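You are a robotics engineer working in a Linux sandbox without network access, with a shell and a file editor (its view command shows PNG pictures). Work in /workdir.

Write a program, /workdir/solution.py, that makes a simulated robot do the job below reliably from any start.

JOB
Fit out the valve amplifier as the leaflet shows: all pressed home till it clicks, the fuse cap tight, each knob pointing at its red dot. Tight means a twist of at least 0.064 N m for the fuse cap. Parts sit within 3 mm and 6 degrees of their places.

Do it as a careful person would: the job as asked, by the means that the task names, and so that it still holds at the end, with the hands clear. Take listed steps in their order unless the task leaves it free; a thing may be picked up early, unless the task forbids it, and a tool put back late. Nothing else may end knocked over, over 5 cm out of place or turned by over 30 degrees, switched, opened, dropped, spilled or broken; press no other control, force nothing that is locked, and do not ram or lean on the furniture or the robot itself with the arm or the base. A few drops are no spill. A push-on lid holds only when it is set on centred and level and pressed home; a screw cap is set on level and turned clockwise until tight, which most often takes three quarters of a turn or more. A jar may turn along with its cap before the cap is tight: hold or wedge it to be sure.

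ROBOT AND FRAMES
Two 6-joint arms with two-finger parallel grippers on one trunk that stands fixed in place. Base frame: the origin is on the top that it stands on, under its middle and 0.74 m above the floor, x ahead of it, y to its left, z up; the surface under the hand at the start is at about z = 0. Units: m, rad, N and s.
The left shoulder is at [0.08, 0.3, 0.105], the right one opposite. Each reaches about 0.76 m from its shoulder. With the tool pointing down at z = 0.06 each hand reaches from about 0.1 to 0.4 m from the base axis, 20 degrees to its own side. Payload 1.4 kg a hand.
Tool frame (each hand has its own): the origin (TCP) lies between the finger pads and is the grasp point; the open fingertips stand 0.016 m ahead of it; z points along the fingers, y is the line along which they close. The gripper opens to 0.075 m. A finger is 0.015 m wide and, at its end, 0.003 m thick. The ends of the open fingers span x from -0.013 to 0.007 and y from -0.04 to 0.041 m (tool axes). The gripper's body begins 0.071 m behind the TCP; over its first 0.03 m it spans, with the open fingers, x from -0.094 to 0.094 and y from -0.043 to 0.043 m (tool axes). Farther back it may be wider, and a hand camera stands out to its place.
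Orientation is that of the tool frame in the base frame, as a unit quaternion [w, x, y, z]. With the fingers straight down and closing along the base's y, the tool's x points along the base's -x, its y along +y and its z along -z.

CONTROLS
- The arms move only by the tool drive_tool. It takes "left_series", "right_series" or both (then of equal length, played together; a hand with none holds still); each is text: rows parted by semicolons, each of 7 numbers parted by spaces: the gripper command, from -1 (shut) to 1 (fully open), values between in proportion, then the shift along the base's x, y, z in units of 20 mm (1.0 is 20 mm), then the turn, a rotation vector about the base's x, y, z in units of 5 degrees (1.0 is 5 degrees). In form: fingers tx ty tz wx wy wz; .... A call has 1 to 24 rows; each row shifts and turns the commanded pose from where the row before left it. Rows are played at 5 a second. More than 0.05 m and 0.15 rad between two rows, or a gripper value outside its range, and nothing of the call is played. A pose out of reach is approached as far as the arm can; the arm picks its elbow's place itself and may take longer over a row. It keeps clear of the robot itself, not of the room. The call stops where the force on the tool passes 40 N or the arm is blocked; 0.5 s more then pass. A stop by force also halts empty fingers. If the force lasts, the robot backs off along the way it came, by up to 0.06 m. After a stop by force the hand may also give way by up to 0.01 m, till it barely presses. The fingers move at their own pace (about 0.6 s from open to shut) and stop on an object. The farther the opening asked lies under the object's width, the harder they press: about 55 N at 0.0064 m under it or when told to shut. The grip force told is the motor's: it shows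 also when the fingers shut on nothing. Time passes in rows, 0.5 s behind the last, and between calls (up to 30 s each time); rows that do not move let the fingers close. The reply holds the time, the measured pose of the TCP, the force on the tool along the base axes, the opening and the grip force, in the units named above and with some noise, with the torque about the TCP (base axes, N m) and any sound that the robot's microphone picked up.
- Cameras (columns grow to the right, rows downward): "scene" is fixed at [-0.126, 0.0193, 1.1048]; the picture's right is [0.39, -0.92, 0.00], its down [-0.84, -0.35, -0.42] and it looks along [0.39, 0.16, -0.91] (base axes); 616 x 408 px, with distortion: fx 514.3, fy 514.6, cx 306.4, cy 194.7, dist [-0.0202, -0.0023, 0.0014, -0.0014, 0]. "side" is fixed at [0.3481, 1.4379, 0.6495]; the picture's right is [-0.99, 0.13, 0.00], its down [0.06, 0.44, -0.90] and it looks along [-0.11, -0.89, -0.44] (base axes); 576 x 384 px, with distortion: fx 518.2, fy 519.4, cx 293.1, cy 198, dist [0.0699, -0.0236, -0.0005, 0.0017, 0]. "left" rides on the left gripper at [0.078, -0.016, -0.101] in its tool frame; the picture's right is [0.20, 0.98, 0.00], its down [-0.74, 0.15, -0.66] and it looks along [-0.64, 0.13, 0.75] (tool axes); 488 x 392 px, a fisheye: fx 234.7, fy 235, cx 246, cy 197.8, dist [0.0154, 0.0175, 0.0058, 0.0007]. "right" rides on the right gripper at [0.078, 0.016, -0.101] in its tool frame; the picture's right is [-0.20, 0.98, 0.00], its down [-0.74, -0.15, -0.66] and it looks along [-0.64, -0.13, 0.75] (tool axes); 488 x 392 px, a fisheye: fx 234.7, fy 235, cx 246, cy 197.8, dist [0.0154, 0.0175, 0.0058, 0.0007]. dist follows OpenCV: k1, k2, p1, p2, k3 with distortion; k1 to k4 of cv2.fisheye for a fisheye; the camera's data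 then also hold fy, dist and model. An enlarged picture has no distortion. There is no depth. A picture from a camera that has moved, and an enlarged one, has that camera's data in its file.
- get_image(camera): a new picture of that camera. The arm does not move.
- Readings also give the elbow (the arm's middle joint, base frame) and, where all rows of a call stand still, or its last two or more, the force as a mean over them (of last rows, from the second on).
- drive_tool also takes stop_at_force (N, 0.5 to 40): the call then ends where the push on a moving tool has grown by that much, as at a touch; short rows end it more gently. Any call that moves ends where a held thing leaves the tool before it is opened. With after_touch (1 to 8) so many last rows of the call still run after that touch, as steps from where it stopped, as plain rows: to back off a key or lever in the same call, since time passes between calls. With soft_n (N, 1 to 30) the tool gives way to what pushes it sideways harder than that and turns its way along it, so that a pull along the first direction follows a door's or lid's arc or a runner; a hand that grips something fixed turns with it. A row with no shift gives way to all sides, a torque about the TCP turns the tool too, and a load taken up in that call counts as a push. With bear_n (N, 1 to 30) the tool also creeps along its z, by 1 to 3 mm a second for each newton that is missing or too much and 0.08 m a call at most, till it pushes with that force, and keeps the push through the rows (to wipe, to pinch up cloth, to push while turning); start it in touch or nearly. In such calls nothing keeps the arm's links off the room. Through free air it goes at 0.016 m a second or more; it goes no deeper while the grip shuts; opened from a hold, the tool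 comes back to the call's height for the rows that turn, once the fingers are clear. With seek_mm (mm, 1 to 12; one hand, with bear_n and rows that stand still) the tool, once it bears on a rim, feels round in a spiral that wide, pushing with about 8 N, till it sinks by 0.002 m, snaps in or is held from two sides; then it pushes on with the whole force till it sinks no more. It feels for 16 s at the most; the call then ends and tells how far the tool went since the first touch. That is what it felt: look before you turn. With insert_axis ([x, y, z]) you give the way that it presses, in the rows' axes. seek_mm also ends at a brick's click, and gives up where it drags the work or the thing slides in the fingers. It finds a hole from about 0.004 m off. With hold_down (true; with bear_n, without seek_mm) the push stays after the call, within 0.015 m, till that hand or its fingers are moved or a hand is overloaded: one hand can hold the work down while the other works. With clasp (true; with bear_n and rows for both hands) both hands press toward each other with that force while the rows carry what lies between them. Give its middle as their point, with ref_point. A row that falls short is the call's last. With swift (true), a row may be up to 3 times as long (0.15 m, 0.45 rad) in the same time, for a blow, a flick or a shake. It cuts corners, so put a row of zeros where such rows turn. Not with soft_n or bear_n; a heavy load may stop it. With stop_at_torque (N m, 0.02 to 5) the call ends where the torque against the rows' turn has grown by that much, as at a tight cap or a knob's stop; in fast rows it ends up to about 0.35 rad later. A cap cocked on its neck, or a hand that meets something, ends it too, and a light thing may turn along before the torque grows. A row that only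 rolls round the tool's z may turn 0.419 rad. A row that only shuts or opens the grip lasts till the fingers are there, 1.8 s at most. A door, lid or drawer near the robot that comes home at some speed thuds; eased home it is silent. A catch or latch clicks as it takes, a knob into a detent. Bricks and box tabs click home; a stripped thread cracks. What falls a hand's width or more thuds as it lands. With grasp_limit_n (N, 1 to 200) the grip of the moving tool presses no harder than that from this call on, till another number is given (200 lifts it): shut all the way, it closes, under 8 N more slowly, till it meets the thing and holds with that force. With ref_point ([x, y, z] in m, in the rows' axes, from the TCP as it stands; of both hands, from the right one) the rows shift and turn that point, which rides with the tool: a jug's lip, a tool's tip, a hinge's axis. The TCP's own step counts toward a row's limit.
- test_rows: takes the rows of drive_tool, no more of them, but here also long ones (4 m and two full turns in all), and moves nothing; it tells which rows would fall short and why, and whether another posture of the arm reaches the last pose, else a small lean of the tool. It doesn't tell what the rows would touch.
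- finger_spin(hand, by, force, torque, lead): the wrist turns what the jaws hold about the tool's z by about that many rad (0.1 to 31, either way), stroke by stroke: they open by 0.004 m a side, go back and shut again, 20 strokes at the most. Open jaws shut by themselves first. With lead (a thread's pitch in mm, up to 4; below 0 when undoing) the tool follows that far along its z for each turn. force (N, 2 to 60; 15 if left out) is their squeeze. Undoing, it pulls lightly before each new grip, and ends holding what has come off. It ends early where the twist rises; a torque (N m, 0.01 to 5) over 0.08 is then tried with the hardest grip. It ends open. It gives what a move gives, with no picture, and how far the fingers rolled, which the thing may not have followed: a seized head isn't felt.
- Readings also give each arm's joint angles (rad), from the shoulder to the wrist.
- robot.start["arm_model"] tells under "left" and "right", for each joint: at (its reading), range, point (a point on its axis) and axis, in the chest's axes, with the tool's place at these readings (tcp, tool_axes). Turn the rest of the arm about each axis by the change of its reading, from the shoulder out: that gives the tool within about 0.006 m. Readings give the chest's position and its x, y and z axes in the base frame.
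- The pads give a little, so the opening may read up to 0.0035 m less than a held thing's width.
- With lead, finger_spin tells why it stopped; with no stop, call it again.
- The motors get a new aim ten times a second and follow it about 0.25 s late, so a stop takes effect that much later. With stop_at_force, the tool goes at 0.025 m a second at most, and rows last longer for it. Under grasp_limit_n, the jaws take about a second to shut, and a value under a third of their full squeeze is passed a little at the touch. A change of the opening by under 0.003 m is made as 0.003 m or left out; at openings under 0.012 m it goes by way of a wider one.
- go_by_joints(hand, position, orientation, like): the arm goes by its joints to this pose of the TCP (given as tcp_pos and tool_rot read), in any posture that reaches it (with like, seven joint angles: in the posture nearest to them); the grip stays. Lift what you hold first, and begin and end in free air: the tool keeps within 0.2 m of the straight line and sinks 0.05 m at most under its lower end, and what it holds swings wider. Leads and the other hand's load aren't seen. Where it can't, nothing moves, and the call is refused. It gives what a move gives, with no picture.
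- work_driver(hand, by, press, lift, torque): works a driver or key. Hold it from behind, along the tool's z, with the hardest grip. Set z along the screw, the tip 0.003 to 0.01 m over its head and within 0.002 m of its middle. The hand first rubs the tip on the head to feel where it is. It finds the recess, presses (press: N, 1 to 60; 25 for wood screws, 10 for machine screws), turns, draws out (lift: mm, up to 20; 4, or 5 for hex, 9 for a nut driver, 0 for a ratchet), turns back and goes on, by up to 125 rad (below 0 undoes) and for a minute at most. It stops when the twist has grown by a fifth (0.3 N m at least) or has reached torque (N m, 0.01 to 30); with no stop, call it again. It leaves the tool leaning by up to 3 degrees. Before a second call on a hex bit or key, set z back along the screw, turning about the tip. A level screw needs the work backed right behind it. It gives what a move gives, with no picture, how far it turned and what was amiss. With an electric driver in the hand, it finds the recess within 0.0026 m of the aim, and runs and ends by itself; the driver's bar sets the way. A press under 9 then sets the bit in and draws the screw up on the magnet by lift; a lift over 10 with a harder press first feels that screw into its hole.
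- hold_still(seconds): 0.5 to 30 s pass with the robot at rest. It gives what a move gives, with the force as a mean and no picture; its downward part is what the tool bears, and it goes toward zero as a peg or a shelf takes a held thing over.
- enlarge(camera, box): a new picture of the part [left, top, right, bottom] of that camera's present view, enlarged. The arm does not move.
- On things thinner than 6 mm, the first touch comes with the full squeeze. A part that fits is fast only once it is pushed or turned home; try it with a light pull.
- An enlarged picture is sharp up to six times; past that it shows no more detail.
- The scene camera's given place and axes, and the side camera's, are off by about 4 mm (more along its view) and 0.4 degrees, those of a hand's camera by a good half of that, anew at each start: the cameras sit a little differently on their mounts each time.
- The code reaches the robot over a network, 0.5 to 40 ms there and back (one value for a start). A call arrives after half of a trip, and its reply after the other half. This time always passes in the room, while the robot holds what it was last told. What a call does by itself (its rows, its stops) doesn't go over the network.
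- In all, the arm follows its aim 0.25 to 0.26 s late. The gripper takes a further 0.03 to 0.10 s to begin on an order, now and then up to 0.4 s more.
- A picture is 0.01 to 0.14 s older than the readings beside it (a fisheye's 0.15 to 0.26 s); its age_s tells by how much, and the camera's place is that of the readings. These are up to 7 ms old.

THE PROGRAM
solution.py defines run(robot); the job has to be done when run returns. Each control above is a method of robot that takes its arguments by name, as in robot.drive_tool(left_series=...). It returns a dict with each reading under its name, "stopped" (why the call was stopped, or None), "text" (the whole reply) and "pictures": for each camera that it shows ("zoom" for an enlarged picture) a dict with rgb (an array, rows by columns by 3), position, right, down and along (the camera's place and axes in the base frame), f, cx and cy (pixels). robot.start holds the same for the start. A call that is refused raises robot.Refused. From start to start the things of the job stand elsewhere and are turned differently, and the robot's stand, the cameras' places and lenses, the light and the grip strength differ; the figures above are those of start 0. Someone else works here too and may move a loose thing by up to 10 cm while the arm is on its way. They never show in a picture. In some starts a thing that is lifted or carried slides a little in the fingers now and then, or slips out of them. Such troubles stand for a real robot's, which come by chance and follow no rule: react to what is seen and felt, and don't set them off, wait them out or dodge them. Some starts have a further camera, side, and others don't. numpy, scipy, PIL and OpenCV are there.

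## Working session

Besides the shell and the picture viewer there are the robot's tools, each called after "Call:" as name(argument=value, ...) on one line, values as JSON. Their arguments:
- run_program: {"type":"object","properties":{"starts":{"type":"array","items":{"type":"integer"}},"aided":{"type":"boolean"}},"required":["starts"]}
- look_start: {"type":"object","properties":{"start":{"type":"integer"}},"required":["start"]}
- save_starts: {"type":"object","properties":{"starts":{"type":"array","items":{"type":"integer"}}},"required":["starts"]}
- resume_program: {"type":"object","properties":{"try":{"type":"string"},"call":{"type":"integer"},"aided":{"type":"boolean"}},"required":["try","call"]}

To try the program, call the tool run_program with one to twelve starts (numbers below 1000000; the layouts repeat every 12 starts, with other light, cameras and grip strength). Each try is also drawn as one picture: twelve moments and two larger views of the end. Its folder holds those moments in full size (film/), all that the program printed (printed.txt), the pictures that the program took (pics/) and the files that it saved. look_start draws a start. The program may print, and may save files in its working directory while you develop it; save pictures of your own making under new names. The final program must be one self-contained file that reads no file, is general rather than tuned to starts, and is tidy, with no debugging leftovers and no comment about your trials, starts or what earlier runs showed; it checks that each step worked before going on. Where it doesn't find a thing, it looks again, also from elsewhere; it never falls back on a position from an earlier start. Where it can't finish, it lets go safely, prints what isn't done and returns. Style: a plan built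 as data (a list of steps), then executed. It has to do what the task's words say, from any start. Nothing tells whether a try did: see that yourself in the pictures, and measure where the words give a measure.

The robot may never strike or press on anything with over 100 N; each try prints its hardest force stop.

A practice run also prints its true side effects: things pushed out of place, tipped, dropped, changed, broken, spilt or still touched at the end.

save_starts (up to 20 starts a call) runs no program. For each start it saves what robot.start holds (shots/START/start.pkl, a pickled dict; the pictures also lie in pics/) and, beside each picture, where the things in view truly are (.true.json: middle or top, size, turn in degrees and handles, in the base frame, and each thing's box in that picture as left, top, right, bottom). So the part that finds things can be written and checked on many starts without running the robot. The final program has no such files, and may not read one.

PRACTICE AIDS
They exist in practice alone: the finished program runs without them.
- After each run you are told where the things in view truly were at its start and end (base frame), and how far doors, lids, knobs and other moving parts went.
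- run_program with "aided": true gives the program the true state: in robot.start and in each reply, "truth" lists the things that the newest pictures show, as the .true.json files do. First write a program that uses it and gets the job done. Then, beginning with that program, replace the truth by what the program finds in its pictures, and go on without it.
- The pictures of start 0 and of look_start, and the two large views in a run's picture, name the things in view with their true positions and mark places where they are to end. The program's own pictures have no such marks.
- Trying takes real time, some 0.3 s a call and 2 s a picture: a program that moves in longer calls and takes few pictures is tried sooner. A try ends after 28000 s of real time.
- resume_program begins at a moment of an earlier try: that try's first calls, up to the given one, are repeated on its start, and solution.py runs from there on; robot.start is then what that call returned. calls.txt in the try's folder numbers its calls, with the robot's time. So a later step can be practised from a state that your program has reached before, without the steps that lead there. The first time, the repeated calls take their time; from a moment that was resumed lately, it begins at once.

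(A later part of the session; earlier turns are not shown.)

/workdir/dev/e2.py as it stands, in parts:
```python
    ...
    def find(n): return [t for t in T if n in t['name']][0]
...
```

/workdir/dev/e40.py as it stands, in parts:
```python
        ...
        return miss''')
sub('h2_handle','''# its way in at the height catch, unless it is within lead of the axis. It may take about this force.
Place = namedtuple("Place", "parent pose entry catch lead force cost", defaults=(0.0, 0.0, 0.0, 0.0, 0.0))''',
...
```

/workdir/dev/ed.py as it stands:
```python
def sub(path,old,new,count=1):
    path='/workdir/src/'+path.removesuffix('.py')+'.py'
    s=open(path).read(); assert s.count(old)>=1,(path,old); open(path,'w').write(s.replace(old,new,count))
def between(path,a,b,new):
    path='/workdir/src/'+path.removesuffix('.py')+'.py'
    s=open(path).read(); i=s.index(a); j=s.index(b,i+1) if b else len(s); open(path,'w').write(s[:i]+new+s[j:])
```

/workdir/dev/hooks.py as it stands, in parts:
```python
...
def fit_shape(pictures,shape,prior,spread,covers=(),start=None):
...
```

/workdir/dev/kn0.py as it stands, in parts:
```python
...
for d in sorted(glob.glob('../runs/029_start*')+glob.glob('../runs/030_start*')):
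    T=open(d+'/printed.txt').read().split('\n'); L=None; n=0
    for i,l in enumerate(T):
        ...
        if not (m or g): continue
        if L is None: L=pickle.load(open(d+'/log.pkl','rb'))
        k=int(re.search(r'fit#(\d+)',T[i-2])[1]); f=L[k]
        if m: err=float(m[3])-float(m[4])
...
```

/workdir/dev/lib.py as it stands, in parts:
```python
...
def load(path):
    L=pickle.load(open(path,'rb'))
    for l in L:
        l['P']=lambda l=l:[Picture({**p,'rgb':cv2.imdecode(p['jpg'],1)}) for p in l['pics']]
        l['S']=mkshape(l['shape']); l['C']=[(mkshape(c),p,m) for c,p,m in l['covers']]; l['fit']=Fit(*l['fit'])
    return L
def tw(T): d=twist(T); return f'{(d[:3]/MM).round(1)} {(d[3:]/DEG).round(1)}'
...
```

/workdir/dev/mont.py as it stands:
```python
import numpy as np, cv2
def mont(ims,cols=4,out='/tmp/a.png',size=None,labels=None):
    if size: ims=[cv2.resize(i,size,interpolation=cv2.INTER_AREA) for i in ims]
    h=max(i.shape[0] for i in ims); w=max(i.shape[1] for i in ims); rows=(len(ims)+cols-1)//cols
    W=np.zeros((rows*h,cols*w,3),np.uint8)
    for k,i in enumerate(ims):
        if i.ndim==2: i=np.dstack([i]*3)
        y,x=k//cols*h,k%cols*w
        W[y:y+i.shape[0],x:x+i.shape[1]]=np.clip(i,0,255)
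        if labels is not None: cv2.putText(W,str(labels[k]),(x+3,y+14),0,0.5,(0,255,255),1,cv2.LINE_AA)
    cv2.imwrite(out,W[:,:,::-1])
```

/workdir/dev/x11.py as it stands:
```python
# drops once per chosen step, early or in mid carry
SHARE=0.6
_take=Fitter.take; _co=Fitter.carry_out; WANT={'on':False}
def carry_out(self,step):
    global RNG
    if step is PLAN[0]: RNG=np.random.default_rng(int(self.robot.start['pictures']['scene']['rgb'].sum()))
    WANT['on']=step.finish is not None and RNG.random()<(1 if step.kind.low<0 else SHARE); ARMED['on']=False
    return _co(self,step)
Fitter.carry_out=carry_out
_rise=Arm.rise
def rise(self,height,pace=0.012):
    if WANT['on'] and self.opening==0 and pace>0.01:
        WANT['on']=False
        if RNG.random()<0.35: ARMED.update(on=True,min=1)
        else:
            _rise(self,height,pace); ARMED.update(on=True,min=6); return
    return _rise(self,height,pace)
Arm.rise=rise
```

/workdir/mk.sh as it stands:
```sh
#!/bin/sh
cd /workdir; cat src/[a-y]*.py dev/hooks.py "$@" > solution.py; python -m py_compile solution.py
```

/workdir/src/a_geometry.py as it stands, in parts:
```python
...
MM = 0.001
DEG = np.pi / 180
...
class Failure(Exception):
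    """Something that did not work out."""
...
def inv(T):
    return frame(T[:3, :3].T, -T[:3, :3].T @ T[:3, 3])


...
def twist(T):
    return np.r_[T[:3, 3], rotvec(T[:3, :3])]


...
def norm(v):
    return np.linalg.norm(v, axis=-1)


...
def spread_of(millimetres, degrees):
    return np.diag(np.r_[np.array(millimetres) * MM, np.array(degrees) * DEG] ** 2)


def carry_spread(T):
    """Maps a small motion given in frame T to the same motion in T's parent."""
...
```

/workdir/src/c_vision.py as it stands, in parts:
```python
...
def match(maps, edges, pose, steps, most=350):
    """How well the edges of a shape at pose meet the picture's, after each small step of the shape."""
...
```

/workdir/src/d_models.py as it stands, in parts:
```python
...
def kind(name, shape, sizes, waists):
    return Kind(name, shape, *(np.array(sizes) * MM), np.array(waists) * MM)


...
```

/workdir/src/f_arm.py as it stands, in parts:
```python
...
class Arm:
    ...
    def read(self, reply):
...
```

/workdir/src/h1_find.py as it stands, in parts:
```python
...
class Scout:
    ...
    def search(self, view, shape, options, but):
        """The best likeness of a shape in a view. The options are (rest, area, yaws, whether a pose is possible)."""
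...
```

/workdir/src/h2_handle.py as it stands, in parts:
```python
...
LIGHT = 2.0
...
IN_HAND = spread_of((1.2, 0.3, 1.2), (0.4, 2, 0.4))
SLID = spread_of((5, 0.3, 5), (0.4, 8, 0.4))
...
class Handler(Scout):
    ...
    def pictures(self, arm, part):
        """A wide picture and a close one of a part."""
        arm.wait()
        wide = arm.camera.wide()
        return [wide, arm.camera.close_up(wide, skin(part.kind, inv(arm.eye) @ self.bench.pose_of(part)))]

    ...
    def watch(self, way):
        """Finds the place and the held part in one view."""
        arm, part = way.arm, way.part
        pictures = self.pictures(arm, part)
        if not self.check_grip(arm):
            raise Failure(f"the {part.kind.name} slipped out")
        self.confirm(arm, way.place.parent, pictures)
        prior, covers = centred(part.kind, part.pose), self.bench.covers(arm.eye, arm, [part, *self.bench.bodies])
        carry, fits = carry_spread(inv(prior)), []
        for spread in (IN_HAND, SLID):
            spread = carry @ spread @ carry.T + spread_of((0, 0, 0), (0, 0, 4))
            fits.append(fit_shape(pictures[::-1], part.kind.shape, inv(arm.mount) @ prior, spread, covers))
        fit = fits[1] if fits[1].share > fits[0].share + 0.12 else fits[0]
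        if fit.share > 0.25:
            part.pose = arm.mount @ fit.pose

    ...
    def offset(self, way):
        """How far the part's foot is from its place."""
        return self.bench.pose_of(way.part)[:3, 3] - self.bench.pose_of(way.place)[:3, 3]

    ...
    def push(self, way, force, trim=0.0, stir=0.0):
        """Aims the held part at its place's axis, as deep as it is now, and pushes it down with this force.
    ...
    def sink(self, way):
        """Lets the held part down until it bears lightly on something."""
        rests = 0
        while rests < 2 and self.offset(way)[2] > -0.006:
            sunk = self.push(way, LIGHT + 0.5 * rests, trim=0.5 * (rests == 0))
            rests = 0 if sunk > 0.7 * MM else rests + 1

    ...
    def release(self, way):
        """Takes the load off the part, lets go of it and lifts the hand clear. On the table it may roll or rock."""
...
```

View /tmp/a.png

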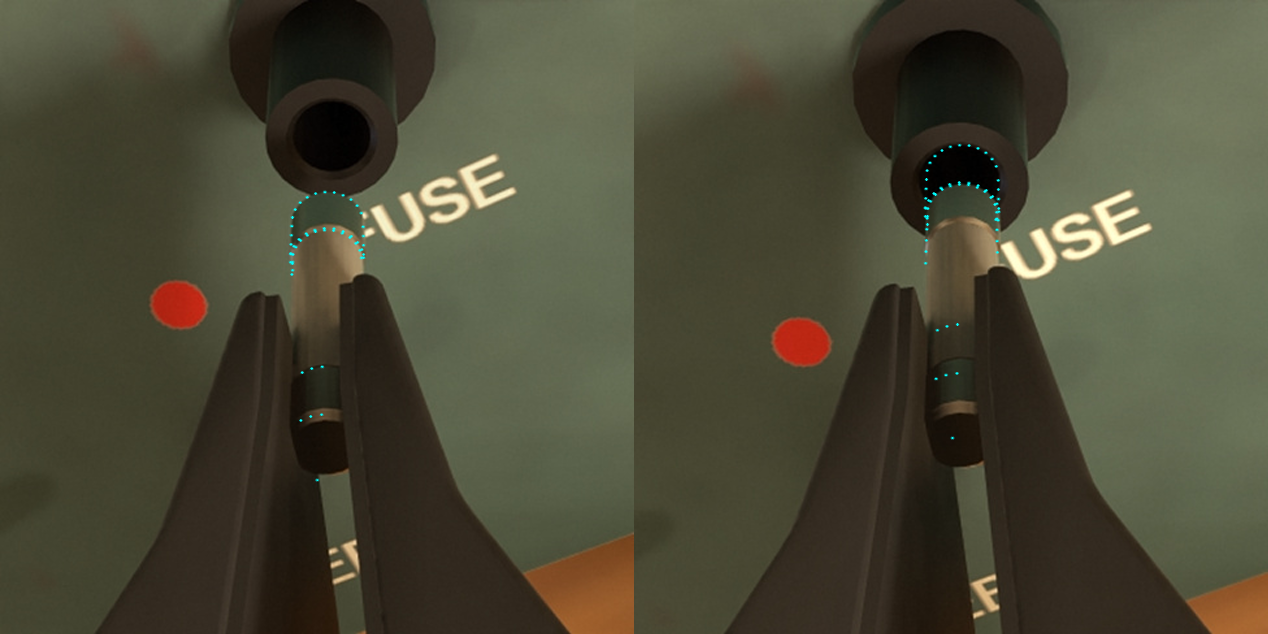

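```bash
cd /workdir/dev; cat > wt0.py <<'E'
from lib import *
import re
for d in sys.argv[1:]:
    T=open(d+'/printed.txt').read().split('\n'); L=load(d+'/log.pkl')
    for i,l in enumerate(T):
        if l.startswith('   watch(['):
            k=int(re.search(r'fit#(\d+)',T[i-2])[1]); f=L[k]; st=twist(inv(f['prior'])@f['fit'].pose)
            if norm(st[:3])>1.0*MM or norm(st[3:5])>2*DEG:
                g=fit_shape(f['P'](),f['S'],f['prior'],f['spread'],f['C'],f['prior'])
                if norm(twist(inv(g.pose)@f['fit'].pose)[:3])>0.5*MM:
                    print(d[8:],k,l[10:32],f"search {f['fit'].share:.2f} n{f['fit'].count} {tw(inv(f['prior'])@f['fit'].pose)} | stay {g.share:.2f} n{g.count} {tw(inv(f['prior'])@g.pose)}",re.search(r'-> \[.*?\]',l)[0],l[l.find('TRUE'):][:22] if 'TRUE' in l else '',flush=True)
E
time python wt0.py ../runs/029_start* ../runs/030_start* 2>&1 | cut -c1-230
```

```text
029_start103 276 left pilot lens cost 2 search 0.52 n162 [0.3 0.1 1.8] [-1.8  0.8  0. ] | stay 0.34 n166 [0.8 1.6 0.1] [ 2.6 -1.5 -0. ] -> [-0.1 -0.6 84.8] TRUE [-1.3 -1.5] z 83 
029_start104 190 right fuse cost 2.7 le search 0.43 n140 [ 0.  -1.9 -1.9] [ 0.1  0.3 -0. ] | stay 0.55 n126 [-0.  -0.1  0.1] [-0.1 -0.1 -0. ] -> [ 0.2 -2.6 21.4] TRUE [-0.8  0.7] z 22 
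029_start104 193 right fuse cost 2.7 le search 0.49 n132 [-0.6  3.2  0.2] [3.6 0.8 0. ] | stay 0.42 n140 [-0.5  0.3 -0.6] [ 0.2  0.2 -0. ] -> [ 1.1  3.5 17.3] TRUE [-1.5 -2.2] z 18 
029_start108 84 left output valve cost search 0.47 n514 [1.9 0.5 0.3] [ 0.4 -1.6  0. ] | stay 0.49 n514 [0.1 0.5 0.1] [ 0.5  0.2 -0. ] -> [ 1.9 -0.  26.4] 
029_start108 219 left fuse cost 3.1 lea search 0.57 n132 [-1.9  0.5 -2. ] [-0.4 -0.2  0. ] | stay 0.55 n120 [ 0.2 -0.2 -0.1] [-0.1 -0.3  0. ] -> [ 1.5  1.8 20.9] TRUE [ 0.2 -0.3] z 22 
029_start108 222 left fuse cost 3.1 lea search 0.46 n116 [ 2.4 -1.3  1.7] [-0.1 -0.5  0. ] | stay 0.41 n134 [ 0.3 -0.4 -0.4] [-0.4 -0.5  0. ] -> [-2.  -1.5 18.5] TRUE [ 1.  -2.4] z 18 
029_start110 199 right fuse cost 2.9 le search 0.55 n124 [ 1.2 -2.4 -1.8] [-0.5 -0.2  0. ] | stay 0.46 n102 [ 0.4 -0.2 -0. ] [-0.3 -0.4 -0. ] -> [ 1.5 -1.5 21.2] TRUE [ 0.2 -0.5] z 23 
029_start110 202 right fuse cost 3.8 le search 0.47 n102 [-1.3  2.9  0.8] [3.2 1.6 0. ] | stay 0.24 n122 [-0.6  0.4 -0.5] [ 0.5  0.5 -0. ] -> [13.3 25.5 75.8] 
029_start111 369 right fuse cost 32.8 l search 0.62 n138 [-1.7 -0.2 -3.1] [-0.   2.6 -0.1] | stay 0.31 n130 [-1.5 -0.2 -0.8] [-0.1  1.3 -0.1] -> [ 1.5 -1.7 84.7] 
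029_start111 435 right fuse cost 3.8 le search 0.65 n92 [-0.3 -0.1 -2.3] [ 0.1  0.6 -0.1] | stay 0.26 n130 [-0.2 -0.1 -0.5] [ 0.1  0.3 -0.1] -> [ 1.6  1.6 75. ] 
029_start112 78 left output valve cost search 0.49 n506 [ 2.4 -0.2  0.3] [-0.2 -2.1  0. ] | stay 0.49 n508 [0.5 0.3 0.1] [ 0.4 -0.3 -0. ] -> [ 2.6 -0.2 24.2] 
030_start107 232 right fuse cost 1.4 le search 0.53 n172 [ 0.1  1.4 -0. ] [ 2.  -0.7 -0. ] | stay 0.55 n176 [-0.3  0.3 -0.1] [ 0.5 -0.1 -0. ] -> [ 1.   2.4 19.5] TRUE [1.7 2.7] z 18 ti
030_start116 185 right fuse cost 1.1 le search 0.54 n134 [ 0.2 -2.2 -1.8] [ 0.3  0.3 -0. ] | stay 0.58 n120 [ 0.1 -0.1  0.1] [-0.  -0.1 -0. ] -> [-0.6 -2.6 21.3] TRUE [0.2 0.4] z 22 ti
030_start116 188 right fuse cost 1.1 le search 0.61 n124 [-0.6  3.1  0.4] [3.3 0.7 0. ] | stay 0.51 n134 [-0.5  0.2 -0.4] [ 0.1  0.2 -0. ] -> [ 0.1  2.1 17.9] TRUE [-0.3 -1.5] z 18 
030_start117 47 right rectifier valve  search 0.56 n784 [ 8.6 -6.   0.7] [-5.7 -8.6 -0. ] | stay 0.33 n764 [ 4.1 -2.9 -0. ] [-2.8 -4.5  0. ] -> [33.1  9.8 89.3] 
030_start118 216 left valve shield cost search 0.51 n224 [-0.1  0.1 -2.8] [ 0.3 -0.1  0. ] | stay 0.31 n218 [-1.  -1.4 -0.2] [-1.5  1.   0. ] -> [-0.8 -0.3 12.8] TRUE [-0.6  1.3] z 12 
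030_start119 330 left knob cost 1.2 lea search 0.61 n274 [ 0.7 -0.3  1.8] [ 0.3  0.2 -5.3] | stay 0.30 n292 [-0.8  0.2  0.8] [-0.1  0.3 -4.5] -> [ 0.8 -1.7 85.6] TRUE [ 1.2 -1.9] z 85 
030_start122 196 right fuse cost 1.6 le search 0.61 n128 [ 1.  -2.6 -1.7] [-1.6 -0.7  0. ] | stay 0.61 n112 [ 0.1 -0.   0. ] [ 0.4  0.1 -0. ] -> [ 1.6 -1.6 20.9] TRUE [ 0.2 -0.5] z 22 
030_start122 199 right fuse cost 1.6 le search 0.54 n116 [-1.2  2.4  1.2] [1.5 0.8 0. ] | stay 0.37 n130 [-0.7  0.7 -0.8] [ 1.9  1.3 -0. ] -> [ 8.9 21.8 76.7] 
real	0m8.907s
user	0m7.271s
sys	0m1.307s
```

```bash
cd /workdir; cat > dev/e42.py <<'E'
from ed import *
sub('h2_handle','''        for spread in (IN_HAND, SLID):
            spread = carry @ spread @ carry.T + spread_of((0, 0, 0), (0, 0, 4))
            fits.append(fit_shape(pictures[::-1], part.kind.shape, inv(arm.mount) @ prior, spread, covers))
        fit = fits[1] if fits[1].share > fits[0].share + 0.12 else fits[0]
''','''        for spread, start, handicap in ((IN_HAND, seen, 0), (IN_HAND, None, 0.12), (SLID, None, 0.2)):
            spread = carry @ spread @ carry.T + spread_of((0, 0, 0), (0, 0, 4))
            fit = fit_shape(pictures[::-1], part.kind.shape, seen, spread, covers, start)
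            fits.append((fit.share - handicap, fit))
        _, fit = max(fits, key=lambda pair: pair[0])
''')
sub('h2_handle','carry, fits = carry_spread(inv(prior)), []','seen, carry, fits = inv(arm.mount) @ prior, carry_spread(inv(prior)), []')
sub('h2_handle','"""Finds the place and the held part in one view."""','"""Finds the place and the held part in one view. Only a clearly better fit shows that the part has slid."""')
E
(cd dev; python e42.py); python - <<'E'
import re,glob
rows=[]
for f in sorted(glob.glob('runs/029*/printed.txt')+glob.glob('runs/030*/printed.txt')):
    T=open(f).read().split('\n'); kind=None; last=None; ramp=[]
    for i,l in enumerate(T):
        m=re.match(r' fit\(([\w ]+),',l)
        if m: kind=m[1]; last=None; ramp=[]; stirs=0
        m=re.match(r'     push (\S+)( stir \S+)? @\d+ \[(.*?)\]',l)
        if m and kind and 'valve' in kind and 'shield' not in kind:
            v=list(map(float,m[3].split()))
            stirs+=bool(m[2])
            if float(m[1])<=2.5 and not ramp: last=v
            else: ramp.append((float(m[1]),v[2]))
        if ramp and kind and (l.startswith('   inspect') or 'not click' in l):
            rows.append((kind,last[2],round((last[0]**2+last[1]**2)**.5,1),stirs,'FAIL' if 'not click' in l else 'ok',max(r[0] for r in ramp),[r[1] for r in ramp[:4]],f[5:17])); kind=None
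for k in ('rectifier valve','output valve','preamp valve'):
    R=sorted([r for r in rows if r[0]==k],key=lambda r:-r[1]); print(k,len(R))
    for r in R[:16]: print('  ',r[1:])
    print('   rest z',[r[1] for r in R[16:]])
E
```

```text
rectifier valve 26
   (10.8, 0.8, 1, 'FAIL', 37.0, [10.7, 10.6, 10.5, 10.3], '030_start111')
   (10.2, 0.7, 3, 'FAIL', 37.0, [10.1, 9.8, 9.7, 9.5], '030_start117')
   (10.1, 0.3, 0, 'ok', 20.0, [9.2, 8.6, 6.5, 5.8], '030_start107')
   (9.6, 0.5, 0, 'ok', 22.0, [9.0, 8.0, 7.4, 6.0], '029_start113')
   (9.6, 0.6, 2, 'ok', 22.0, [9.3, 8.5, 7.6, 6.1], '030_start117')
   (9.4, 0.4, 0, 'ok', 18.0, [8.5, 7.7, 6.0, 5.7], '029_start112')
   (9.4, 0.7, 1, 'ok', 22.0, [8.8, 8.1, 7.4, 5.9], '030_start120')
   (9.3, 0.1, 2, 'ok', 20.0, [9.0, 8.1, 6.5, 5.6], '029_start107')
   (9.3, 0.2, 0, 'ok', 22.0, [8.4, 7.6, 6.4, 5.9], '030_start124')
   (9.1, 0.6, 1, 'ok', 20.0, [8.6, 7.5, 6.2, 5.6], '029_start111')
   (9.1, 0.1, 0, 'ok', 18.0, [8.7, 7.7, 5.9, 4.9], '030_start121')
   (8.9, 0.7, 1, 'ok', 22.0, [8.8, 8.0, 7.1, 5.6], '029_start105')
   (8.8, 0.5, 2, 'ok', 20.0, [8.4, 7.6, 6.4, 5.9], '029_start103')
   (8.8, 0.5, 2, 'ok', 18.0, [8.6, 7.8, 6.0, 5.1], '029_start109')
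   (8.8, 0.4, 3, 'ok', 20.0, [8.7, 7.6, 6.7, 6.1], '030_start123')
   (8.7, 0.8, 2, 'ok', 22.0, [8.3, 7.5, 5.8, 5.0], '029_start104')
   rest z [8.7, 8.7, 8.6, 8.6, 8.4, 8.3, 8.3, 8.1, 8.0, 7.6]
output valve 51
   (10.7, 0.7, 0, 'FAIL', 37.0, [10.6, 10.4, 10.1, 10.0], '029_start113')
   (10.7, 0.5, 2, 'FAIL', 37.0, [10.5, 10.1, 10.0, 9.8], '030_start111')
   (10.3, 0.6, 1, 'FAIL', 37.0, [10.2, 10.0, 9.8, 9.6], '029_start108')
   (9.9, 0.7, 0, 'ok', 22.0, [9.1, 8.4, 7.5, 6.1], '029_start106')
   (9.8, 0.4, 1, 'ok', 24.0, [8.6, 8.0, 7.3, 5.9], '029_start107')
   (9.7, 0.0, 0, 'ok', 18.0, [8.7, 7.7, 6.2, 5.1], '029_start107')
   (9.5, 0.4, 2, 'ok', 22.0, [9.4, 8.3, 7.7, 6.4], '030_start111')
   (9.3, 0.1, 1, 'ok', 22.0, [9.0, 8.7, 7.3, 6.3], '030_start117')
   (9.2, 0.3, 0, 'ok', 22.0, [9.0, 8.0, 7.1, 5.7], '030_start107')
   (9.2, 0.4, 0, 'ok', 18.0, [8.2, 7.3, 5.5, 4.8], '030_start120')
   (9.1, 0.7, 1, 'ok', 22.0, [8.7, 8.0, 7.0, 6.0], '029_start103')
   (9.1, 0.2, 0, 'ok', 24.0, [9.0, 8.4, 7.2, 6.0], '029_start103')
   (9.1, 0.1, 0, 'ok', 22.0, [8.4, 7.6, 6.4, 5.1], '029_start108')
   (9.1, 0.2, 1, 'ok', 20.0, [8.3, 7.4, 6.1, 5.6], '029_start110')
   (9.1, 0.4, 2, 'ok', 20.0, [8.7, 8.0, 6.1, 5.2], '029_start112')
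   (9.1, 0.6, 0, 'ok', 18.0, [7.8, 7.0, 5.7, 4.8], '029_start113')
   rest z [9.1, 9.0, 9.0, 8.9, 8.9, 8.9, 8.9, 8.9, 8.8, 8.8, 8.8, 8.8, 8.8, 8.7, 8.7, 8.7, 8.7, 8.7, 8.6, 8.6, 8.6, 8.5, 8.5, 8.5, 8.5, 8.4, 8.4, 8.4, 8.3, 8.3, 8.2, 8.2, 8.1, 8.0, 7.5]
preamp valve 48
   (8.5, 0.3, 0, 'ok', 18.0, [7.6, 6.6, 5.7, 5.1], '029_start112')
   (8.3, 0.7, 0, 'ok', 20.0, [7.6, 6.8, 6.0, 5.4], '029_start114')
   (8.1, 0.2, 0, 'ok', 18.0, [6.9, 6.1, 5.7, 5.2], '030_start124')
   (7.5, 0.6, 0, 'ok', 18.0, [7.2, 6.3, 5.9, 5.5], '029_start114')
   (7.3, 0.7, 0, 'ok', 14.0, [6.9, 5.7, 5.2, 4.8], '030_start117')
   (7.1, 0.7, 0, 'ok', 16.0, [6.1, 5.1, 4.7, 4.2], '030_start118')
   (7.0, 0.4, 0, 'ok', 16.0, [6.0, 5.4, 5.1, 4.7], '029_start108')
   (7.0, 0.1, 1, 'ok', 18.0, [6.8, 5.9, 5.2, 4.7], '029_start113')
   (7.0, 0.2, 0, 'ok', 18.0, [6.3, 5.3, 4.9, 4.4], '030_start119')
   (7.0, 0.3, 0, 'ok', 18.0, [6.4, 5.7, 5.3, 4.6], '030_start120')
   (6.9, 0.7, 0, 'ok', 18.0, [6.3, 5.5, 5.0, 4.6], '029_start105')
   (6.8, 0.3, 0, 'ok', 16.0, [6.2, 5.3, 4.8, 4.7], '029_start106')
   (6.8, 0.6, 2, 'ok', 18.0, [6.0, 5.1, 4.7, 4.2], '030_start115')
   (6.8, 0.3, 0, 'ok', 16.0, [6.0, 5.3, 4.7, 4.3], '030_start122')
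   (6.7, 0.6, 0, 'ok', 18.0, [5.8, 5.1, 4.6, 4.0], '029_start106')
   (6.7, 0.4, 0, 'ok', 16.0, [6.5, 5.6, 5.1, 4.8], '029_start109')
   rest z [6.7, 6.7, 6.7, 6.7, 6.6, 6.6, 6.6, 6.6, 6.6, 6.5, 6.5, 6.4, 6.4, 6.4, 6.4, 6.4, 6.4, 6.4, 6.3, 6.2, 6.2, 6.2, 6.2, 6.2, 6.2, 6.1, 6.1, 6.0, 5.8, 5.7, 5.6, 5.1]
```

```bash
cd /workdir; cat > dev/e43.py <<'E'
from ed import *
between('h2_handle','    def enter(self, way):','    def release(self, way):','''    def gives(self, way, force):
        """Whether a part that is held up near its place's axis goes in under a firmer push, and so isn't on the rim."""
        for firmer in (*range(4, force + 1, 2), force / 2):
            self.push(way, firmer)
        return self.offset(way)[2] < way.place.catch - 1.2 * MM

    def enter(self, way):
        """Lets the held part down onto its place and feels round, pressing lightly, until it is in."""
        place = way.place
        for count, stir in enumerate((0, 3, 4, 4, 5, 5, 6, 3, 4, 5, 6)):
            if stir and count % 2 == 0:
                self.watch(way)
            if stir:
                self.push(way, LIGHT, trim=0.7, stir=stir * MM)
            self.sink(way)
            aside, sunk = norm(self.offset(way)[:2]), self.offset(way)[2] < place.catch - 1.7 * MM
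            if sunk and aside > 0.005 and place.catch:
                break
            if sunk or not place.catch or aside < place.lead and (not place.force or self.gives(way, 12 + count)):
                return
        raise Failure(f"the {way.part.kind.name} does not go in")

''')
E
(cd dev; python e43.py); ./mk.sh; grep -n -B14 -A10 "can't be set" runs/030_start120/printed.txt | grep -v "fit#" | cut -c1-200
```

```text
178-   see_loose(left, output valve) -> [138.7 648.1  17.1] tilt 92 TRUE off [-1.7 -1.1 -2.1] tilt 91 tips [155.7 657.3  49.1]
181-   see_loose(left, output valve) -> [138.7 648.   17. ] tilt 92 TRUE off [-1.7 -1.  -2. ] tilt 91 tips [155.1 657.4  38.9]
184-   see_loose(left, output valve) -> [138.7 647.8  16.9] tilt 92 TRUE off [-1.7 -0.8 -1.9] tilt 91 tips [153.9 656.    6.3]
185- put_down(output valve) @254 t 360 cpu 107
186-    choose() -> [left output valve cost 5.5 lean 77 play 14 on valve block]
190-   watch([left output valve cost 5.5 lean 77 play 14 on valve block]) -> [-2.7 -1.4 84.9] tilt [-0.5  1.1] yaw 105.1 inhand [-0.9 -0.2 -0.2] [-0.3  0.6  0. ] w 28.5
191-    choose() -> 
192:left output valve: the output valve can't be set down as it is held
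193- back_off() @258 t 365 cpu 107
194- put_down(output valve) @261 t 371 cpu 107
195-    choose() -> [left output valve cost 4.7 lean 77 play 14 on table [293. 700.] t90]
199-   watch([left output valve cost 4.7 lean 77 play 14 on table [293. 700.] t90]) -> [-1.8 -0.6 76.1] tilt [-1.3 -0.4] yaw -0.7 inhand [1.  0.1 0.2] [ 0.1 -0.4  0. ] w 28.5
200-    choose() -> [left output valve cost 4.4 lean 77 play 14 on table [293. 700.] t90]
```

```bash
cd /workdir; cat > dev/e44.py <<'E'
from ed import *
sub('h2_handle','''        for firmer in (*range(4, force + 1, 2), force / 2):
            self.push(way, firmer)
        return self.offset(way)[2] < way.place.catch - 1.2 * MM
''','''        for firmer in range(4, force + 1, 2):
            self.push(way, firmer)
        given = self.offset(way)[2] < way.place.catch - 1.2 * MM
        self.push(way, force / 2)
        return given
''')
E
(cd dev; python e44.py); ./mk.sh dev/drop.py dev/x11.py
```

```text
(no output)
```

Call:
run_program(starts=[125,126,127,128,129,130], aided=true)

```text
start 125: the program ran to its end; ended at 3237 s after 2167 calls; force stops 0; side effects: none; picture: runs/031_start125/film.png
truly, at the start (base frame, m): valve amplifier chassis middle [0.252, 0.278, 0.057], turned -90.0 degrees; ceramic fuse middle [0.256, -0.031, 0.024], turned -85.0 degrees; output valve middle [0.107, 0.595, 0.015], turned -100.0 degrees; output valve middle [0.305, 0.585, 0.052], turned -90.0 degrees; rectifier valve middle [0.245, 0.515, 0.056], turned -90.0 degrees; preamp valve middle [0.18, 0.515, 0.042], turned -90.0 degrees; valve shield middle [0.313, 0.032, 0.052], turned -85.0 degrees; preamp valve middle [0.31, 0.515, 0.042], turned -90.0 degrees; valve shield middle [0.323, -0.084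, 0.052], turned -85.0 degrees; pointer knob middle [0.19, 0.022, 0.029], turned -85.0 degrees; pointer knob middle [0.194, -0.036, 0.029], turned -85.0 degrees; pointer knob middle [0.199, -0.093, 0.029], turned -85.0 degrees; fuse cap middle [0.261, -0.088, 0.033], turned -85.0 degrees; pilot lens middle [0.252, 0.027, 0.029], turned -85.0 degrees; red band t-shirt middle [0.377, -0.272, 0.037], its own corners (two of the hem, then the upper outer ends) [[0.436, -0.247, 0.001], [0.386, -0.294, 0.001], [0.271, -0.261, 0.006], [0.351, -0.232, 0.001]], the middle of its top edge [0.363, -0.254, 0.073], 17% lying open; amplifier leaflet middle [0.534, 0.087, 0.133], turned -92.0 degrees
truly, at the end (base frame, m): valve amplifier chassis middle [0.252, 0.278, 0.057], turned -91.0 degrees; ceramic fuse middle [0.239, 0.178, 0.075], turned 74.0 degrees; output valve middle [0.301, 0.334, 0.101], turned -139.0 degrees; output valve middle [0.3, 0.277, 0.1], turned 24.0 degrees; rectifier valve middle [0.299, 0.222, 0.104], turned 151.0 degrees; preamp valve middle [0.239, 0.36, 0.09], turned 155.0 degrees; valve shield middle [0.239, 0.36, 0.09], turned -60.0 degrees; preamp valve middle [0.218, 0.41, 0.09], turned 4.0 degrees; valve shield middle [0.218, 0.41, 0.09], turned 55.0 degrees; pointer knob middle [0.19, 0.023, 0.029], turned -85.0 degrees; pointer knob middle [0.194, -0.035, 0.029], turned -85.0 degrees; pointer knob middle [0.199, -0.093, 0.029], turned -85.0 degrees; fuse cap middle [0.239, 0.178, 0.083], turned -149.0 degrees; pilot lens middle [0.224, 0.099, 0.009], turned 97.0 degrees; valve block middle [0.248, 0.552, 0.01], turned -90.0 degrees
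ot lens) @2165 t 3199 cpu 1053
pilot lens: the pilot lens can't be reached
 back_off() @2165 t 3199 cpu 1053
Not done: pilot lens, left knob, middle knob, right knob
END calls 2167 t 3236.7 cpu 1053
.........................................................................................................................................................................................................................................................................................................................................................................................................................................................................................................................................................................................................................................................................................................................................................................................................................................................................................................................................................................................................................................................................................................................................................................................................................................................................................................................................................................................................................................................................................................................................................................................................................................................................................................................................................................................................................................................................................................................................................................................................................................................................................................................................................................................................................................................................................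...................................................................................................

start 126: the program ran to its end; ended at 1805 s after 1059 calls; force stops 0; side effects: none; picture: runs/031_start126/film.png
truly, at the start (base frame, m): valve amplifier chassis middle [0.245, 0.277, 0.057], turned -80.0 degrees; ceramic fuse middle [0.243, -0.035, 0.024], turned -93.0 degrees; output valve middle [0.118, 0.65, 0.015], turned 56.0 degrees; output valve middle [0.305, 0.585, 0.052], turned -90.0 degrees; rectifier valve middle [0.245, 0.515, 0.056], turned -90.0 degrees; preamp valve middle [0.18, 0.515, 0.042], turned -90.0 degrees; valve shield middle [0.308, 0.02, 0.052], turned -93.0 degrees; preamp valve middle [0.31, 0.515, 0.042], turned -90.0 degrees; valve shield middle [0.302, -0.096, 0.052], turned -93.0 degrees; pointer knob middle [0.184, 0.026, 0.029], turned -93.0 degrees; pointer knob middle [0.181, -0.032, 0.029], turned -93.0 degrees; pointer knob middle [0.179, -0.09, 0.029], turned -93.0 degrees; fuse cap middle [0.24, -0.093, 0.033], turned -93.0 degrees; pilot lens middle [0.246, 0.023, 0.029], turned -93.0 degrees; red band t-shirt middle [0.377, -0.272, 0.037], its own corners (two of the hem, then the upper outer ends) [[0.436, -0.247, 0.001], [0.386, -0.294, 0.001], [0.271, -0.261, 0.006], [0.351, -0.232, 0.001]], the middle of its top edge [0.364, -0.255, 0.073], 17% lying open; amplifier leaflet middle [0.533, 0.176, 0.133], turned -103.0 degrees
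truly, at the end (base frame, m): valve amplifier chassis middle [0.245, 0.277, 0.057], turned -80.0 degrees; ceramic fuse middle [0.243, -0.035, 0.024], turned -93.0 degrees; output valve middle [0.284, 0.34, 0.1], turned 173.0 degrees; output valve middle [0.293, 0.285, 0.1], turned -158.0 degrees; rectifier valve middle [0.302, 0.23, 0.104], turned -63.0 degrees; preamp valve middle [0.218, 0.356, 0.09], turned -38.0 degrees; valve shield middle [0.308, 0.02, 0.052], turned -93.0 degrees; preamp valve middle [0.293, 0.474, 0.01], turned -91.0 degrees; valve shield middle [0.302, -0.096, 0.052], turned -93.0 degrees; pointer knob middle [0.184, 0.026, 0.029], turned -93.0 degrees; pointer knob middle [0.181, -0.032, 0.029], turned -93.0 degrees; pointer knob middle [0.179, -0.09, 0.029], turned -93.0 degrees; fuse cap middle [0.24, -0.093, 0.033], turned -93.0 degrees; pilot lens middle [0.246, 0.023, 0.029], turned -93.0 degrees; valve block middle [0.246, 0.55, 0.01], turned -90.0 degrees
@1055 t 1771 cpu 734
Not done: outer preamp valve, inner shield, outer shield, fuse, fuse cap, tightening the fuse cap, pilot lens, left knob, middle knob, right knob
END calls 1059 t 1805.2 cpu 734
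............................................................................................................................................................................................................................................................................................................................................................................................................................................................................................................................................................................................................................................................................................................................................................................................................................................................................................................................................................................................................................................................................................................................................................................................................................................................................................................................................................................................................................................................................................................................................................................................................................................................................................................................................................................................................................................................................................................................................................................................................................................................................................................................................................................................................................................................................................................................................................................................

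start 127: the program ran to its end; ended at 2976 s after 2265 calls; force stops 0; side effects: none; picture: runs/031_start127/film.png
truly, at the start (base frame, m): valve amplifier chassis middle [0.24, 0.085, 0.057], turned 79.0 degrees; ceramic fuse middle [0.283, -0.254, 0.024], turned -87.0 degrees; output valve middle [0.161, 0.449, 0.015], turned 72.0 degrees; output valve middle [0.305, 0.385, 0.052], turned -90.0 degrees; rectifier valve middle [0.245, 0.315, 0.056], turned -90.0 degrees; preamp valve middle [0.18, 0.315, 0.042], turned -90.0 degrees; valve shield middle [0.342, -0.193, 0.052], turned -87.0 degrees; preamp valve middle [0.31, 0.315, 0.042], turned -90.0 degrees; valve shield middle [0.347, -0.309, 0.052], turned -87.0 degrees; pointer knob middle [0.218, -0.2, 0.029], turned -87.0 degrees; pointer knob middle [0.221, -0.258, 0.029], turned -87.0 degrees; pointer knob middle [0.224, -0.315, 0.029], turned -87.0 degrees; fuse cap middle [0.286, -0.312, 0.033], turned -87.0 degrees; pilot lens middle [0.28, -0.197, 0.029], turned -87.0 degrees; amplifier parts board middle [0.283, -0.254, 0.01], turned -87.0 degrees; valve block middle [0.245, 0.35, 0.01], turned -90.0 degrees
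truly, at the end (base frame, m): valve amplifier chassis middle [0.24, 0.085, 0.057], turned 79.0 degrees; output valve middle [0.182, 0.04, 0.1], turned 13.0 degrees; output valve middle [0.193, 0.095, 0.1], turned -109.0 degrees; rectifier valve middle [0.204, 0.15, 0.104], turned -175.0 degrees; preamp valve middle [0.248, -0.051, 0.09], turned 154.0 degrees; valve shield middle [0.248, -0.051, 0.09], turned 38.0 degrees; preamp valve middle [0.238, 0.002, 0.09], turned -22.0 degrees; valve shield middle [0.238, 0.002, 0.09], turned 67.0 degrees; pointer knob middle [0.218, -0.2, 0.029], turned -87.0 degrees; pointer knob middle [0.221, -0.258, 0.029], turned -87.0 degrees; pointer knob middle [0.224, -0.315, 0.029], turned -87.0 degrees; fuse cap middle [0.271, 0.181, 0.083], turned -22.0 degrees; pilot lens middle [0.451, 0.115, 0.009], turned -33.0 degrees
pilot lens) @2263 t 2964 cpu 687
pilot lens: the pilot lens can't be reached
 back_off() @2263 t 2964 cpu 687
Not done: pilot lens, left knob, middle knob, right knob
END calls 2265 t 2976.3 cpu 688
............................................................................................................................................................................................................................................................................................................................................................................................................................................................................................................................................................................................................................................................................................................................................................................................................................................................................................................................................................................................................................................................................................................................................................................................................................................................................................................................................................................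................................................................................................................................................................................................................................................................................................................................................................................................................................................................................................................................................................................................................................................................................................................................................................................................................................................................................................................................................................................................................

start 128: the program ran to its end; ended at 4445 s after 3019 calls; force stops 0; side effects: none; picture: runs/031_start128/film.png
truly, at the start (base frame, m): valve amplifier chassis middle [0.247, 0.021, 0.057], turned -166.0 degrees; ceramic fuse middle [0.324, -0.249, 0.024], turned -88.0 degrees; output valve middle [0.198, 0.381, 0.052], turned -87.0 degrees; output valve middle [0.317, 0.387, 0.052], turned -87.0 degrees; rectifier valve middle [0.261, 0.314, 0.056], turned -87.0 degrees; preamp valve middle [0.196, 0.311, 0.042], turned -87.0 degrees; valve shield middle [0.384, -0.188, 0.052], turned -88.0 degrees; preamp valve middle [0.326, 0.317, 0.042], turned -87.0 degrees; valve shield middle [0.388, -0.304, 0.052], turned -88.0 degrees; pointer knob middle [0.26, -0.193, 0.029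], turned -88.0 degrees; pointer knob middle [0.262, -0.251, 0.029], turned -88.0 degrees; pointer knob middle [0.264, -0.309, 0.029], turned -88.0 degrees; fuse cap middle [0.326, -0.306, 0.033], turned -88.0 degrees; pilot lens middle [0.322, -0.191, 0.029], turned -88.0 degrees; amplifier parts board middle [0.324, -0.249, 0.01], turned -88.0 degrees; valve block middle [0.259, 0.349, 0.01], turned -87.0 degrees
truly, at the end (base frame, m): valve amplifier chassis middle [0.247, 0.021, 0.057], turned -166.0 degrees; output valve middle [0.259, -0.025, 0.1], turned -151.0 degrees; output valve middle [0.313, -0.012, 0.101], turned -9.0 degrees; rectifier valve middle [0.205, -0.039, 0.104], turned -71.0 degrees; preamp valve middle [0.367, 0.088, 0.09], turned 29.0 degrees; valve shield middle [0.367, 0.088, 0.09], turned -91.0 degrees; valve shield middle [0.323, 0.055, 0.09], turned 125.0 degrees; pointer knob middle [0.22, 0.068, 0.068], turned -164.0 degrees; pointer knob middle [0.167, 0.054, 0.068], turned -165.0 degrees; pointer knob middle [0.273, 0.081, 0.068], turned -167.0 degrees; fuse cap middle [0.147, 0.008, 0.083], turned -1.0 degrees; pilot lens middle [0.104, 0.038, 0.068], turned -158.0 degrees
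.3]
   inspect([right knob cost 1.5 lean 0 play 14 on chassis]) ->  TRUE [-0.4  0.6] z -1 tilt 0 yaw 1
 back_off() @3013 t 4428 cpu 1215
The amplifier is fitted out.
END calls 3019 t 4444.8 cpu 1215
.........................................................................................................................................................................................................................................................................................................................................................................................................................................................................................................................................................................................................................................................................................................................................................................................................................................................................................................................................................................................................................................................................................................................................................................................................................................................................................................................................................................................................................................................................................................................................................................................................................................................................................................................................................................................................................................................................................................................................................................................................................................................................................................................................................................................................................................................................................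...................................................................................................

start 129: the program ran to its end; ended at 5322 s after 3393 calls; force stops 0; side effects: none; picture: runs/031_start129/film.png
truly, at the start (base frame, m): valve amplifier chassis middle [0.291, -0.221, 0.057], turned -74.0 degrees; ceramic fuse middle [0.267, -0.551, 0.024], turned -110.0 degrees; output valve middle [0.125, 0.148, 0.015], turned -43.0 degrees; output valve middle [0.305, 0.085, 0.052], turned -90.0 degrees; rectifier valve middle [0.245, 0.015, 0.056], turned -90.0 degrees; preamp valve middle [0.18, 0.015, 0.042], turned -90.0 degrees; valve shield middle [0.346, -0.518, 0.052], turned -110.0 degrees; preamp valve middle [0.31, 0.015, 0.042], turned -90.0 degrees; valve shield middle [0.306, -0.627, 0.052], turned -110.0 degrees; pointer knob middle [0.229, -0.476, 0.029], turned -110.0 degrees; pointer knob middle [0.209, -0.53, 0.029], turned -110.0 degrees; pointer knob middle [0.189, -0.585, 0.029], turned -110.0 degrees; fuse cap middle [0.248, -0.606, 0.033], turned -110.0 degrees; pilot lens middle [0.287, -0.497, 0.029], turned -110.0 degrees; blue shorts middle [0.414, 0.347, 0.031], its own corners (two of the hem, then the upper outer ends) [[0.381, 0.294, 0.001], [0.481, 0.255, 0.001], [0.483, 0.431, 0.001], [0.352, 0.374, 0.002]], the middle of its top edge [0.329, 0.432, 0.001], 20% lying open; amplifier leaflet middle [0.566, -0.413, 0.133], turned -95.0 degrees
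truly, at the end (base frame, m): valve amplifier chassis middle [0.291, -0.221, 0.057], turned -74.0 degrees; ceramic fuse middle [0.308, -0.32, 0.075], turned -63.0 degrees; output valve middle [0.321, -0.154, 0.1], turned 25.0 degrees; output valve middle [0.337, -0.208, 0.101], turned -145.0 degrees; rectifier valve middle [0.353, -0.261, 0.104], turned -12.0 degrees; preamp valve middle [0.255, -0.146, 0.09], turned -54.0 degrees; valve shield middle [0.255, -0.146, 0.09], turned -59.0 degrees; preamp valve middle [0.221, -0.104, 0.09], turned -79.0 degrees; valve shield middle [0.221, -0.104, 0.09], turned -8.0 degrees; pointer knob middle [0.261, -0.303, 0.068], turned -73.0 degrees; pointer knob middle [0.245, -0.25, 0.068], turned -74.0 degrees; pointer knob middle [0.23, -0.197, 0.068], turned -74.0 degrees; fuse cap middle [0.307, -0.32, 0.083], turned 150.0 degrees; pilot lens middle [0.279, -0.365, 0.068], turned -141.0 degrees
2.1]
   inspect([right knob cost 1.9 lean 21 play 14 on chassis]) ->  TRUE [0.6 0.6] z -1 tilt 0 yaw 1
 back_off() @3388 t 5310 cpu 1074
The amplifier is fitted out.
END calls 3393 t 5321.9 cpu 1074
.............................................................................................................................................................................................................................................................................................................................................................................................................................................................................................................................................................................................................................................................................................................................................................................................................................................................................................................................................................................................................................................................................................................................................................................................................................................................................................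...............................................................................................................................................................................................................................................................................................................................................................................................................................................................................................................................................................................................................................................................................................................................................................................................................................................................................................................................................................................................................................................................................................

start 130: the program ran to its end; ended at 2906 s after 1873 calls; force stops 0; side effects: none; picture: runs/031_start130/film.png
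truly, at the start (base frame, m): valve amplifier chassis middle [0.286, 0.32, 0.057], turned 85.0 degrees; output valve middle [0.11, 0.678, 0.015], turned 9.0 degrees; output valve middle [0.311, 0.634, 0.052], turned -89.0 degrees; rectifier valve middle [0.252, 0.563, 0.056], turned -89.0 degrees; preamp valve middle [0.187, 0.562, 0.042], turned -89.0 degrees; valve shield middle [0.373, 0.058, 0.052], turned -88.0 degrees; preamp valve middle [0.317, 0.564, 0.042], turned -89.0 degrees; valve shield middle [0.378, -0.058, 0.052], turned -88.0 degrees; pointer knob middle [0.249, 0.053, 0.029], turned -88.0 degrees; pointer knob middle [0.251, -0.005, 0.029], turned -88.0 degrees; pointer knob middle [0.254, -0.063, 0.029], turned -88.0 degrees; fuse cap middle [0.316, -0.061, 0.033], turned -88.0 degrees; pilot lens middle [0.311, 0.055, 0.029], turned -88.0 degrees; red band t-shirt middle [0.377, -0.223, 0.037], its own corners (two of the hem, then the upper outer ends) [[0.436, -0.197, 0.001], [0.386, -0.244, 0.001], [0.272, -0.211, 0.006], [0.351, -0.182, 0.001]], the middle of its top edge [0.365, -0.209, 0.076], 16% lying open; amplifier leaflet middle [0.548, 0.144, 0.133], turned -84.0 degrees; amplifier parts board middle [0.313, -0.003, 0.01], turned -88.0 degrees
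truly, at the end (base frame, m): valve amplifier chassis middle [0.286, 0.32, 0.057], turned 85.0 degrees; ceramic fuse middle [0.431, 0.187, 0.003], turned -40.0 degrees; output valve middle [0.233, 0.268, 0.101], turned 170.0 degrees; output valve middle [0.238, 0.324, 0.1], turned -20.0 degrees; rectifier valve middle [0.243, 0.38, 0.104], turned 17.0 degrees; preamp valve middle [0.309, 0.186, 0.09], turned -1.0 degrees; valve shield middle [0.293, 0.237, 0.09], turned -86.0 degrees; preamp valve middle [0.293, 0.237, 0.09], turned -176.0 degrees; valve shield middle [0.309, 0.185, 0.09], turned -140.0 degrees; pointer knob middle [0.249, 0.053, 0.029], turned -88.0 degrees; pointer knob middle [0.251, -0.005, 0.029], turned -88.0 degrees; pointer knob middle [0.254, -0.063, 0.029], turned -88.0 degrees; fuse cap middle [0.316, -0.061, 0.033], turned -88.0 degrees; pilot lens middle [0.311, 0.055, 0.029], turned -88.0 degrees
ck_off() @1865 t 2883 cpu 1056
    lose(fuse) @1870 t 2896 cpu 1056
Not done: fuse, fuse cap, tightening the fuse cap, pilot lens, left knob, middle knob, right knob
END calls 1873 t 2906.4 cpu 1056
.......................................................................................................................................................................................................................................................................................................................................................................................................................................................................................................................................................................................................................................................................................................................................................................................................................................................................................................................................................................................................................................................................................................................................................................................................................................................................................................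.....................................................................................................................................................................................................................................................................................................................................................................................................................................................................................................................................................................................................................................................................................................................................................................................................................................................................................................................................................................................................................................................................................
```

```bash
cd /workdir; for d in runs/031_start*; do echo "== $d drops $(grep -c ^DROP $d/printed.txt)"; grep -E "^[a-z][a-z ]+: |Traceback|^ sweep" $d/printed.txt | grep -v harness | cut -c1-110 | uniq -c; done
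```

```text
== runs/031_start125 drops 9
      1 fuse: the fuse is not where it was
      1  sweep(pilot lens) @2161 t 3162 cpu 860
      1 pilot lens: the pilot lens can't be reached
      1  sweep(pilot lens) @2165 t 3199 cpu 958
      1 pilot lens: the pilot lens can't be reached
      1  sweep(pilot lens) @2165 t 3199 cpu 1053
      1 pilot lens: the pilot lens can't be reached
== runs/031_start126 drops 5
      1  sweep(preamp valve) @1048 t 1706 cpu 678
      1 outer preamp valve: the preamp valve can't be reached
      1  sweep(preamp valve) @1052 t 1742 cpu 705
      1 outer preamp valve: the preamp valve can't be reached
      1  sweep(preamp valve) @1055 t 1771 cpu 731
      1 outer preamp valve: the preamp valve can't be reached
== runs/031_start127 drops 10
      1 inner preamp valve: the left arm was stopped: stopped in row 2 (left hand): the arm was blocked (forearm on so
      1 tightening the fuse cap: the left arm was stopped: stopped in row 1 (left hand): the held thing left the tool;
      1  sweep(pilot lens) @2259 t 2942 cpu 685
      1 pilot lens: the pilot lens can't be reached
      1  sweep(pilot lens) @2263 t 2964 cpu 686
      1 pilot lens: the pilot lens can't be reached
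      1  sweep(pilot lens) @2263 t 2964 cpu 687
      1 pilot lens: the pilot lens can't be reached
== runs/031_start128 drops 9
      1 middle output valve: the fingers missed the output valve
      3 left output valve: the output valve is not where it was
      1 fuse cap: the fuse cap is not where it was
      1 fuse cap: the fuse cap does not go in
== runs/031_start129 drops 10
      1 left output valve: the chassis is not where it was
      2 left output valve: the output valve can't be set down as it is held
      2 right knob: the knob is not where it was
== runs/031_start130 drops 7
      1  sweep(rectifier valve) @138 t 238 cpu 145
      1  sweep(rectifier valve) @169 t 308 cpu 191
      2 rectifier valve: the valve block is not where it was
      1 left output valve: the output valve is not where it was
      1  sweep(preamp valve) @1249 t 1968 cpu 804
     14 fuse: the fuse can't be set down as it is held
```

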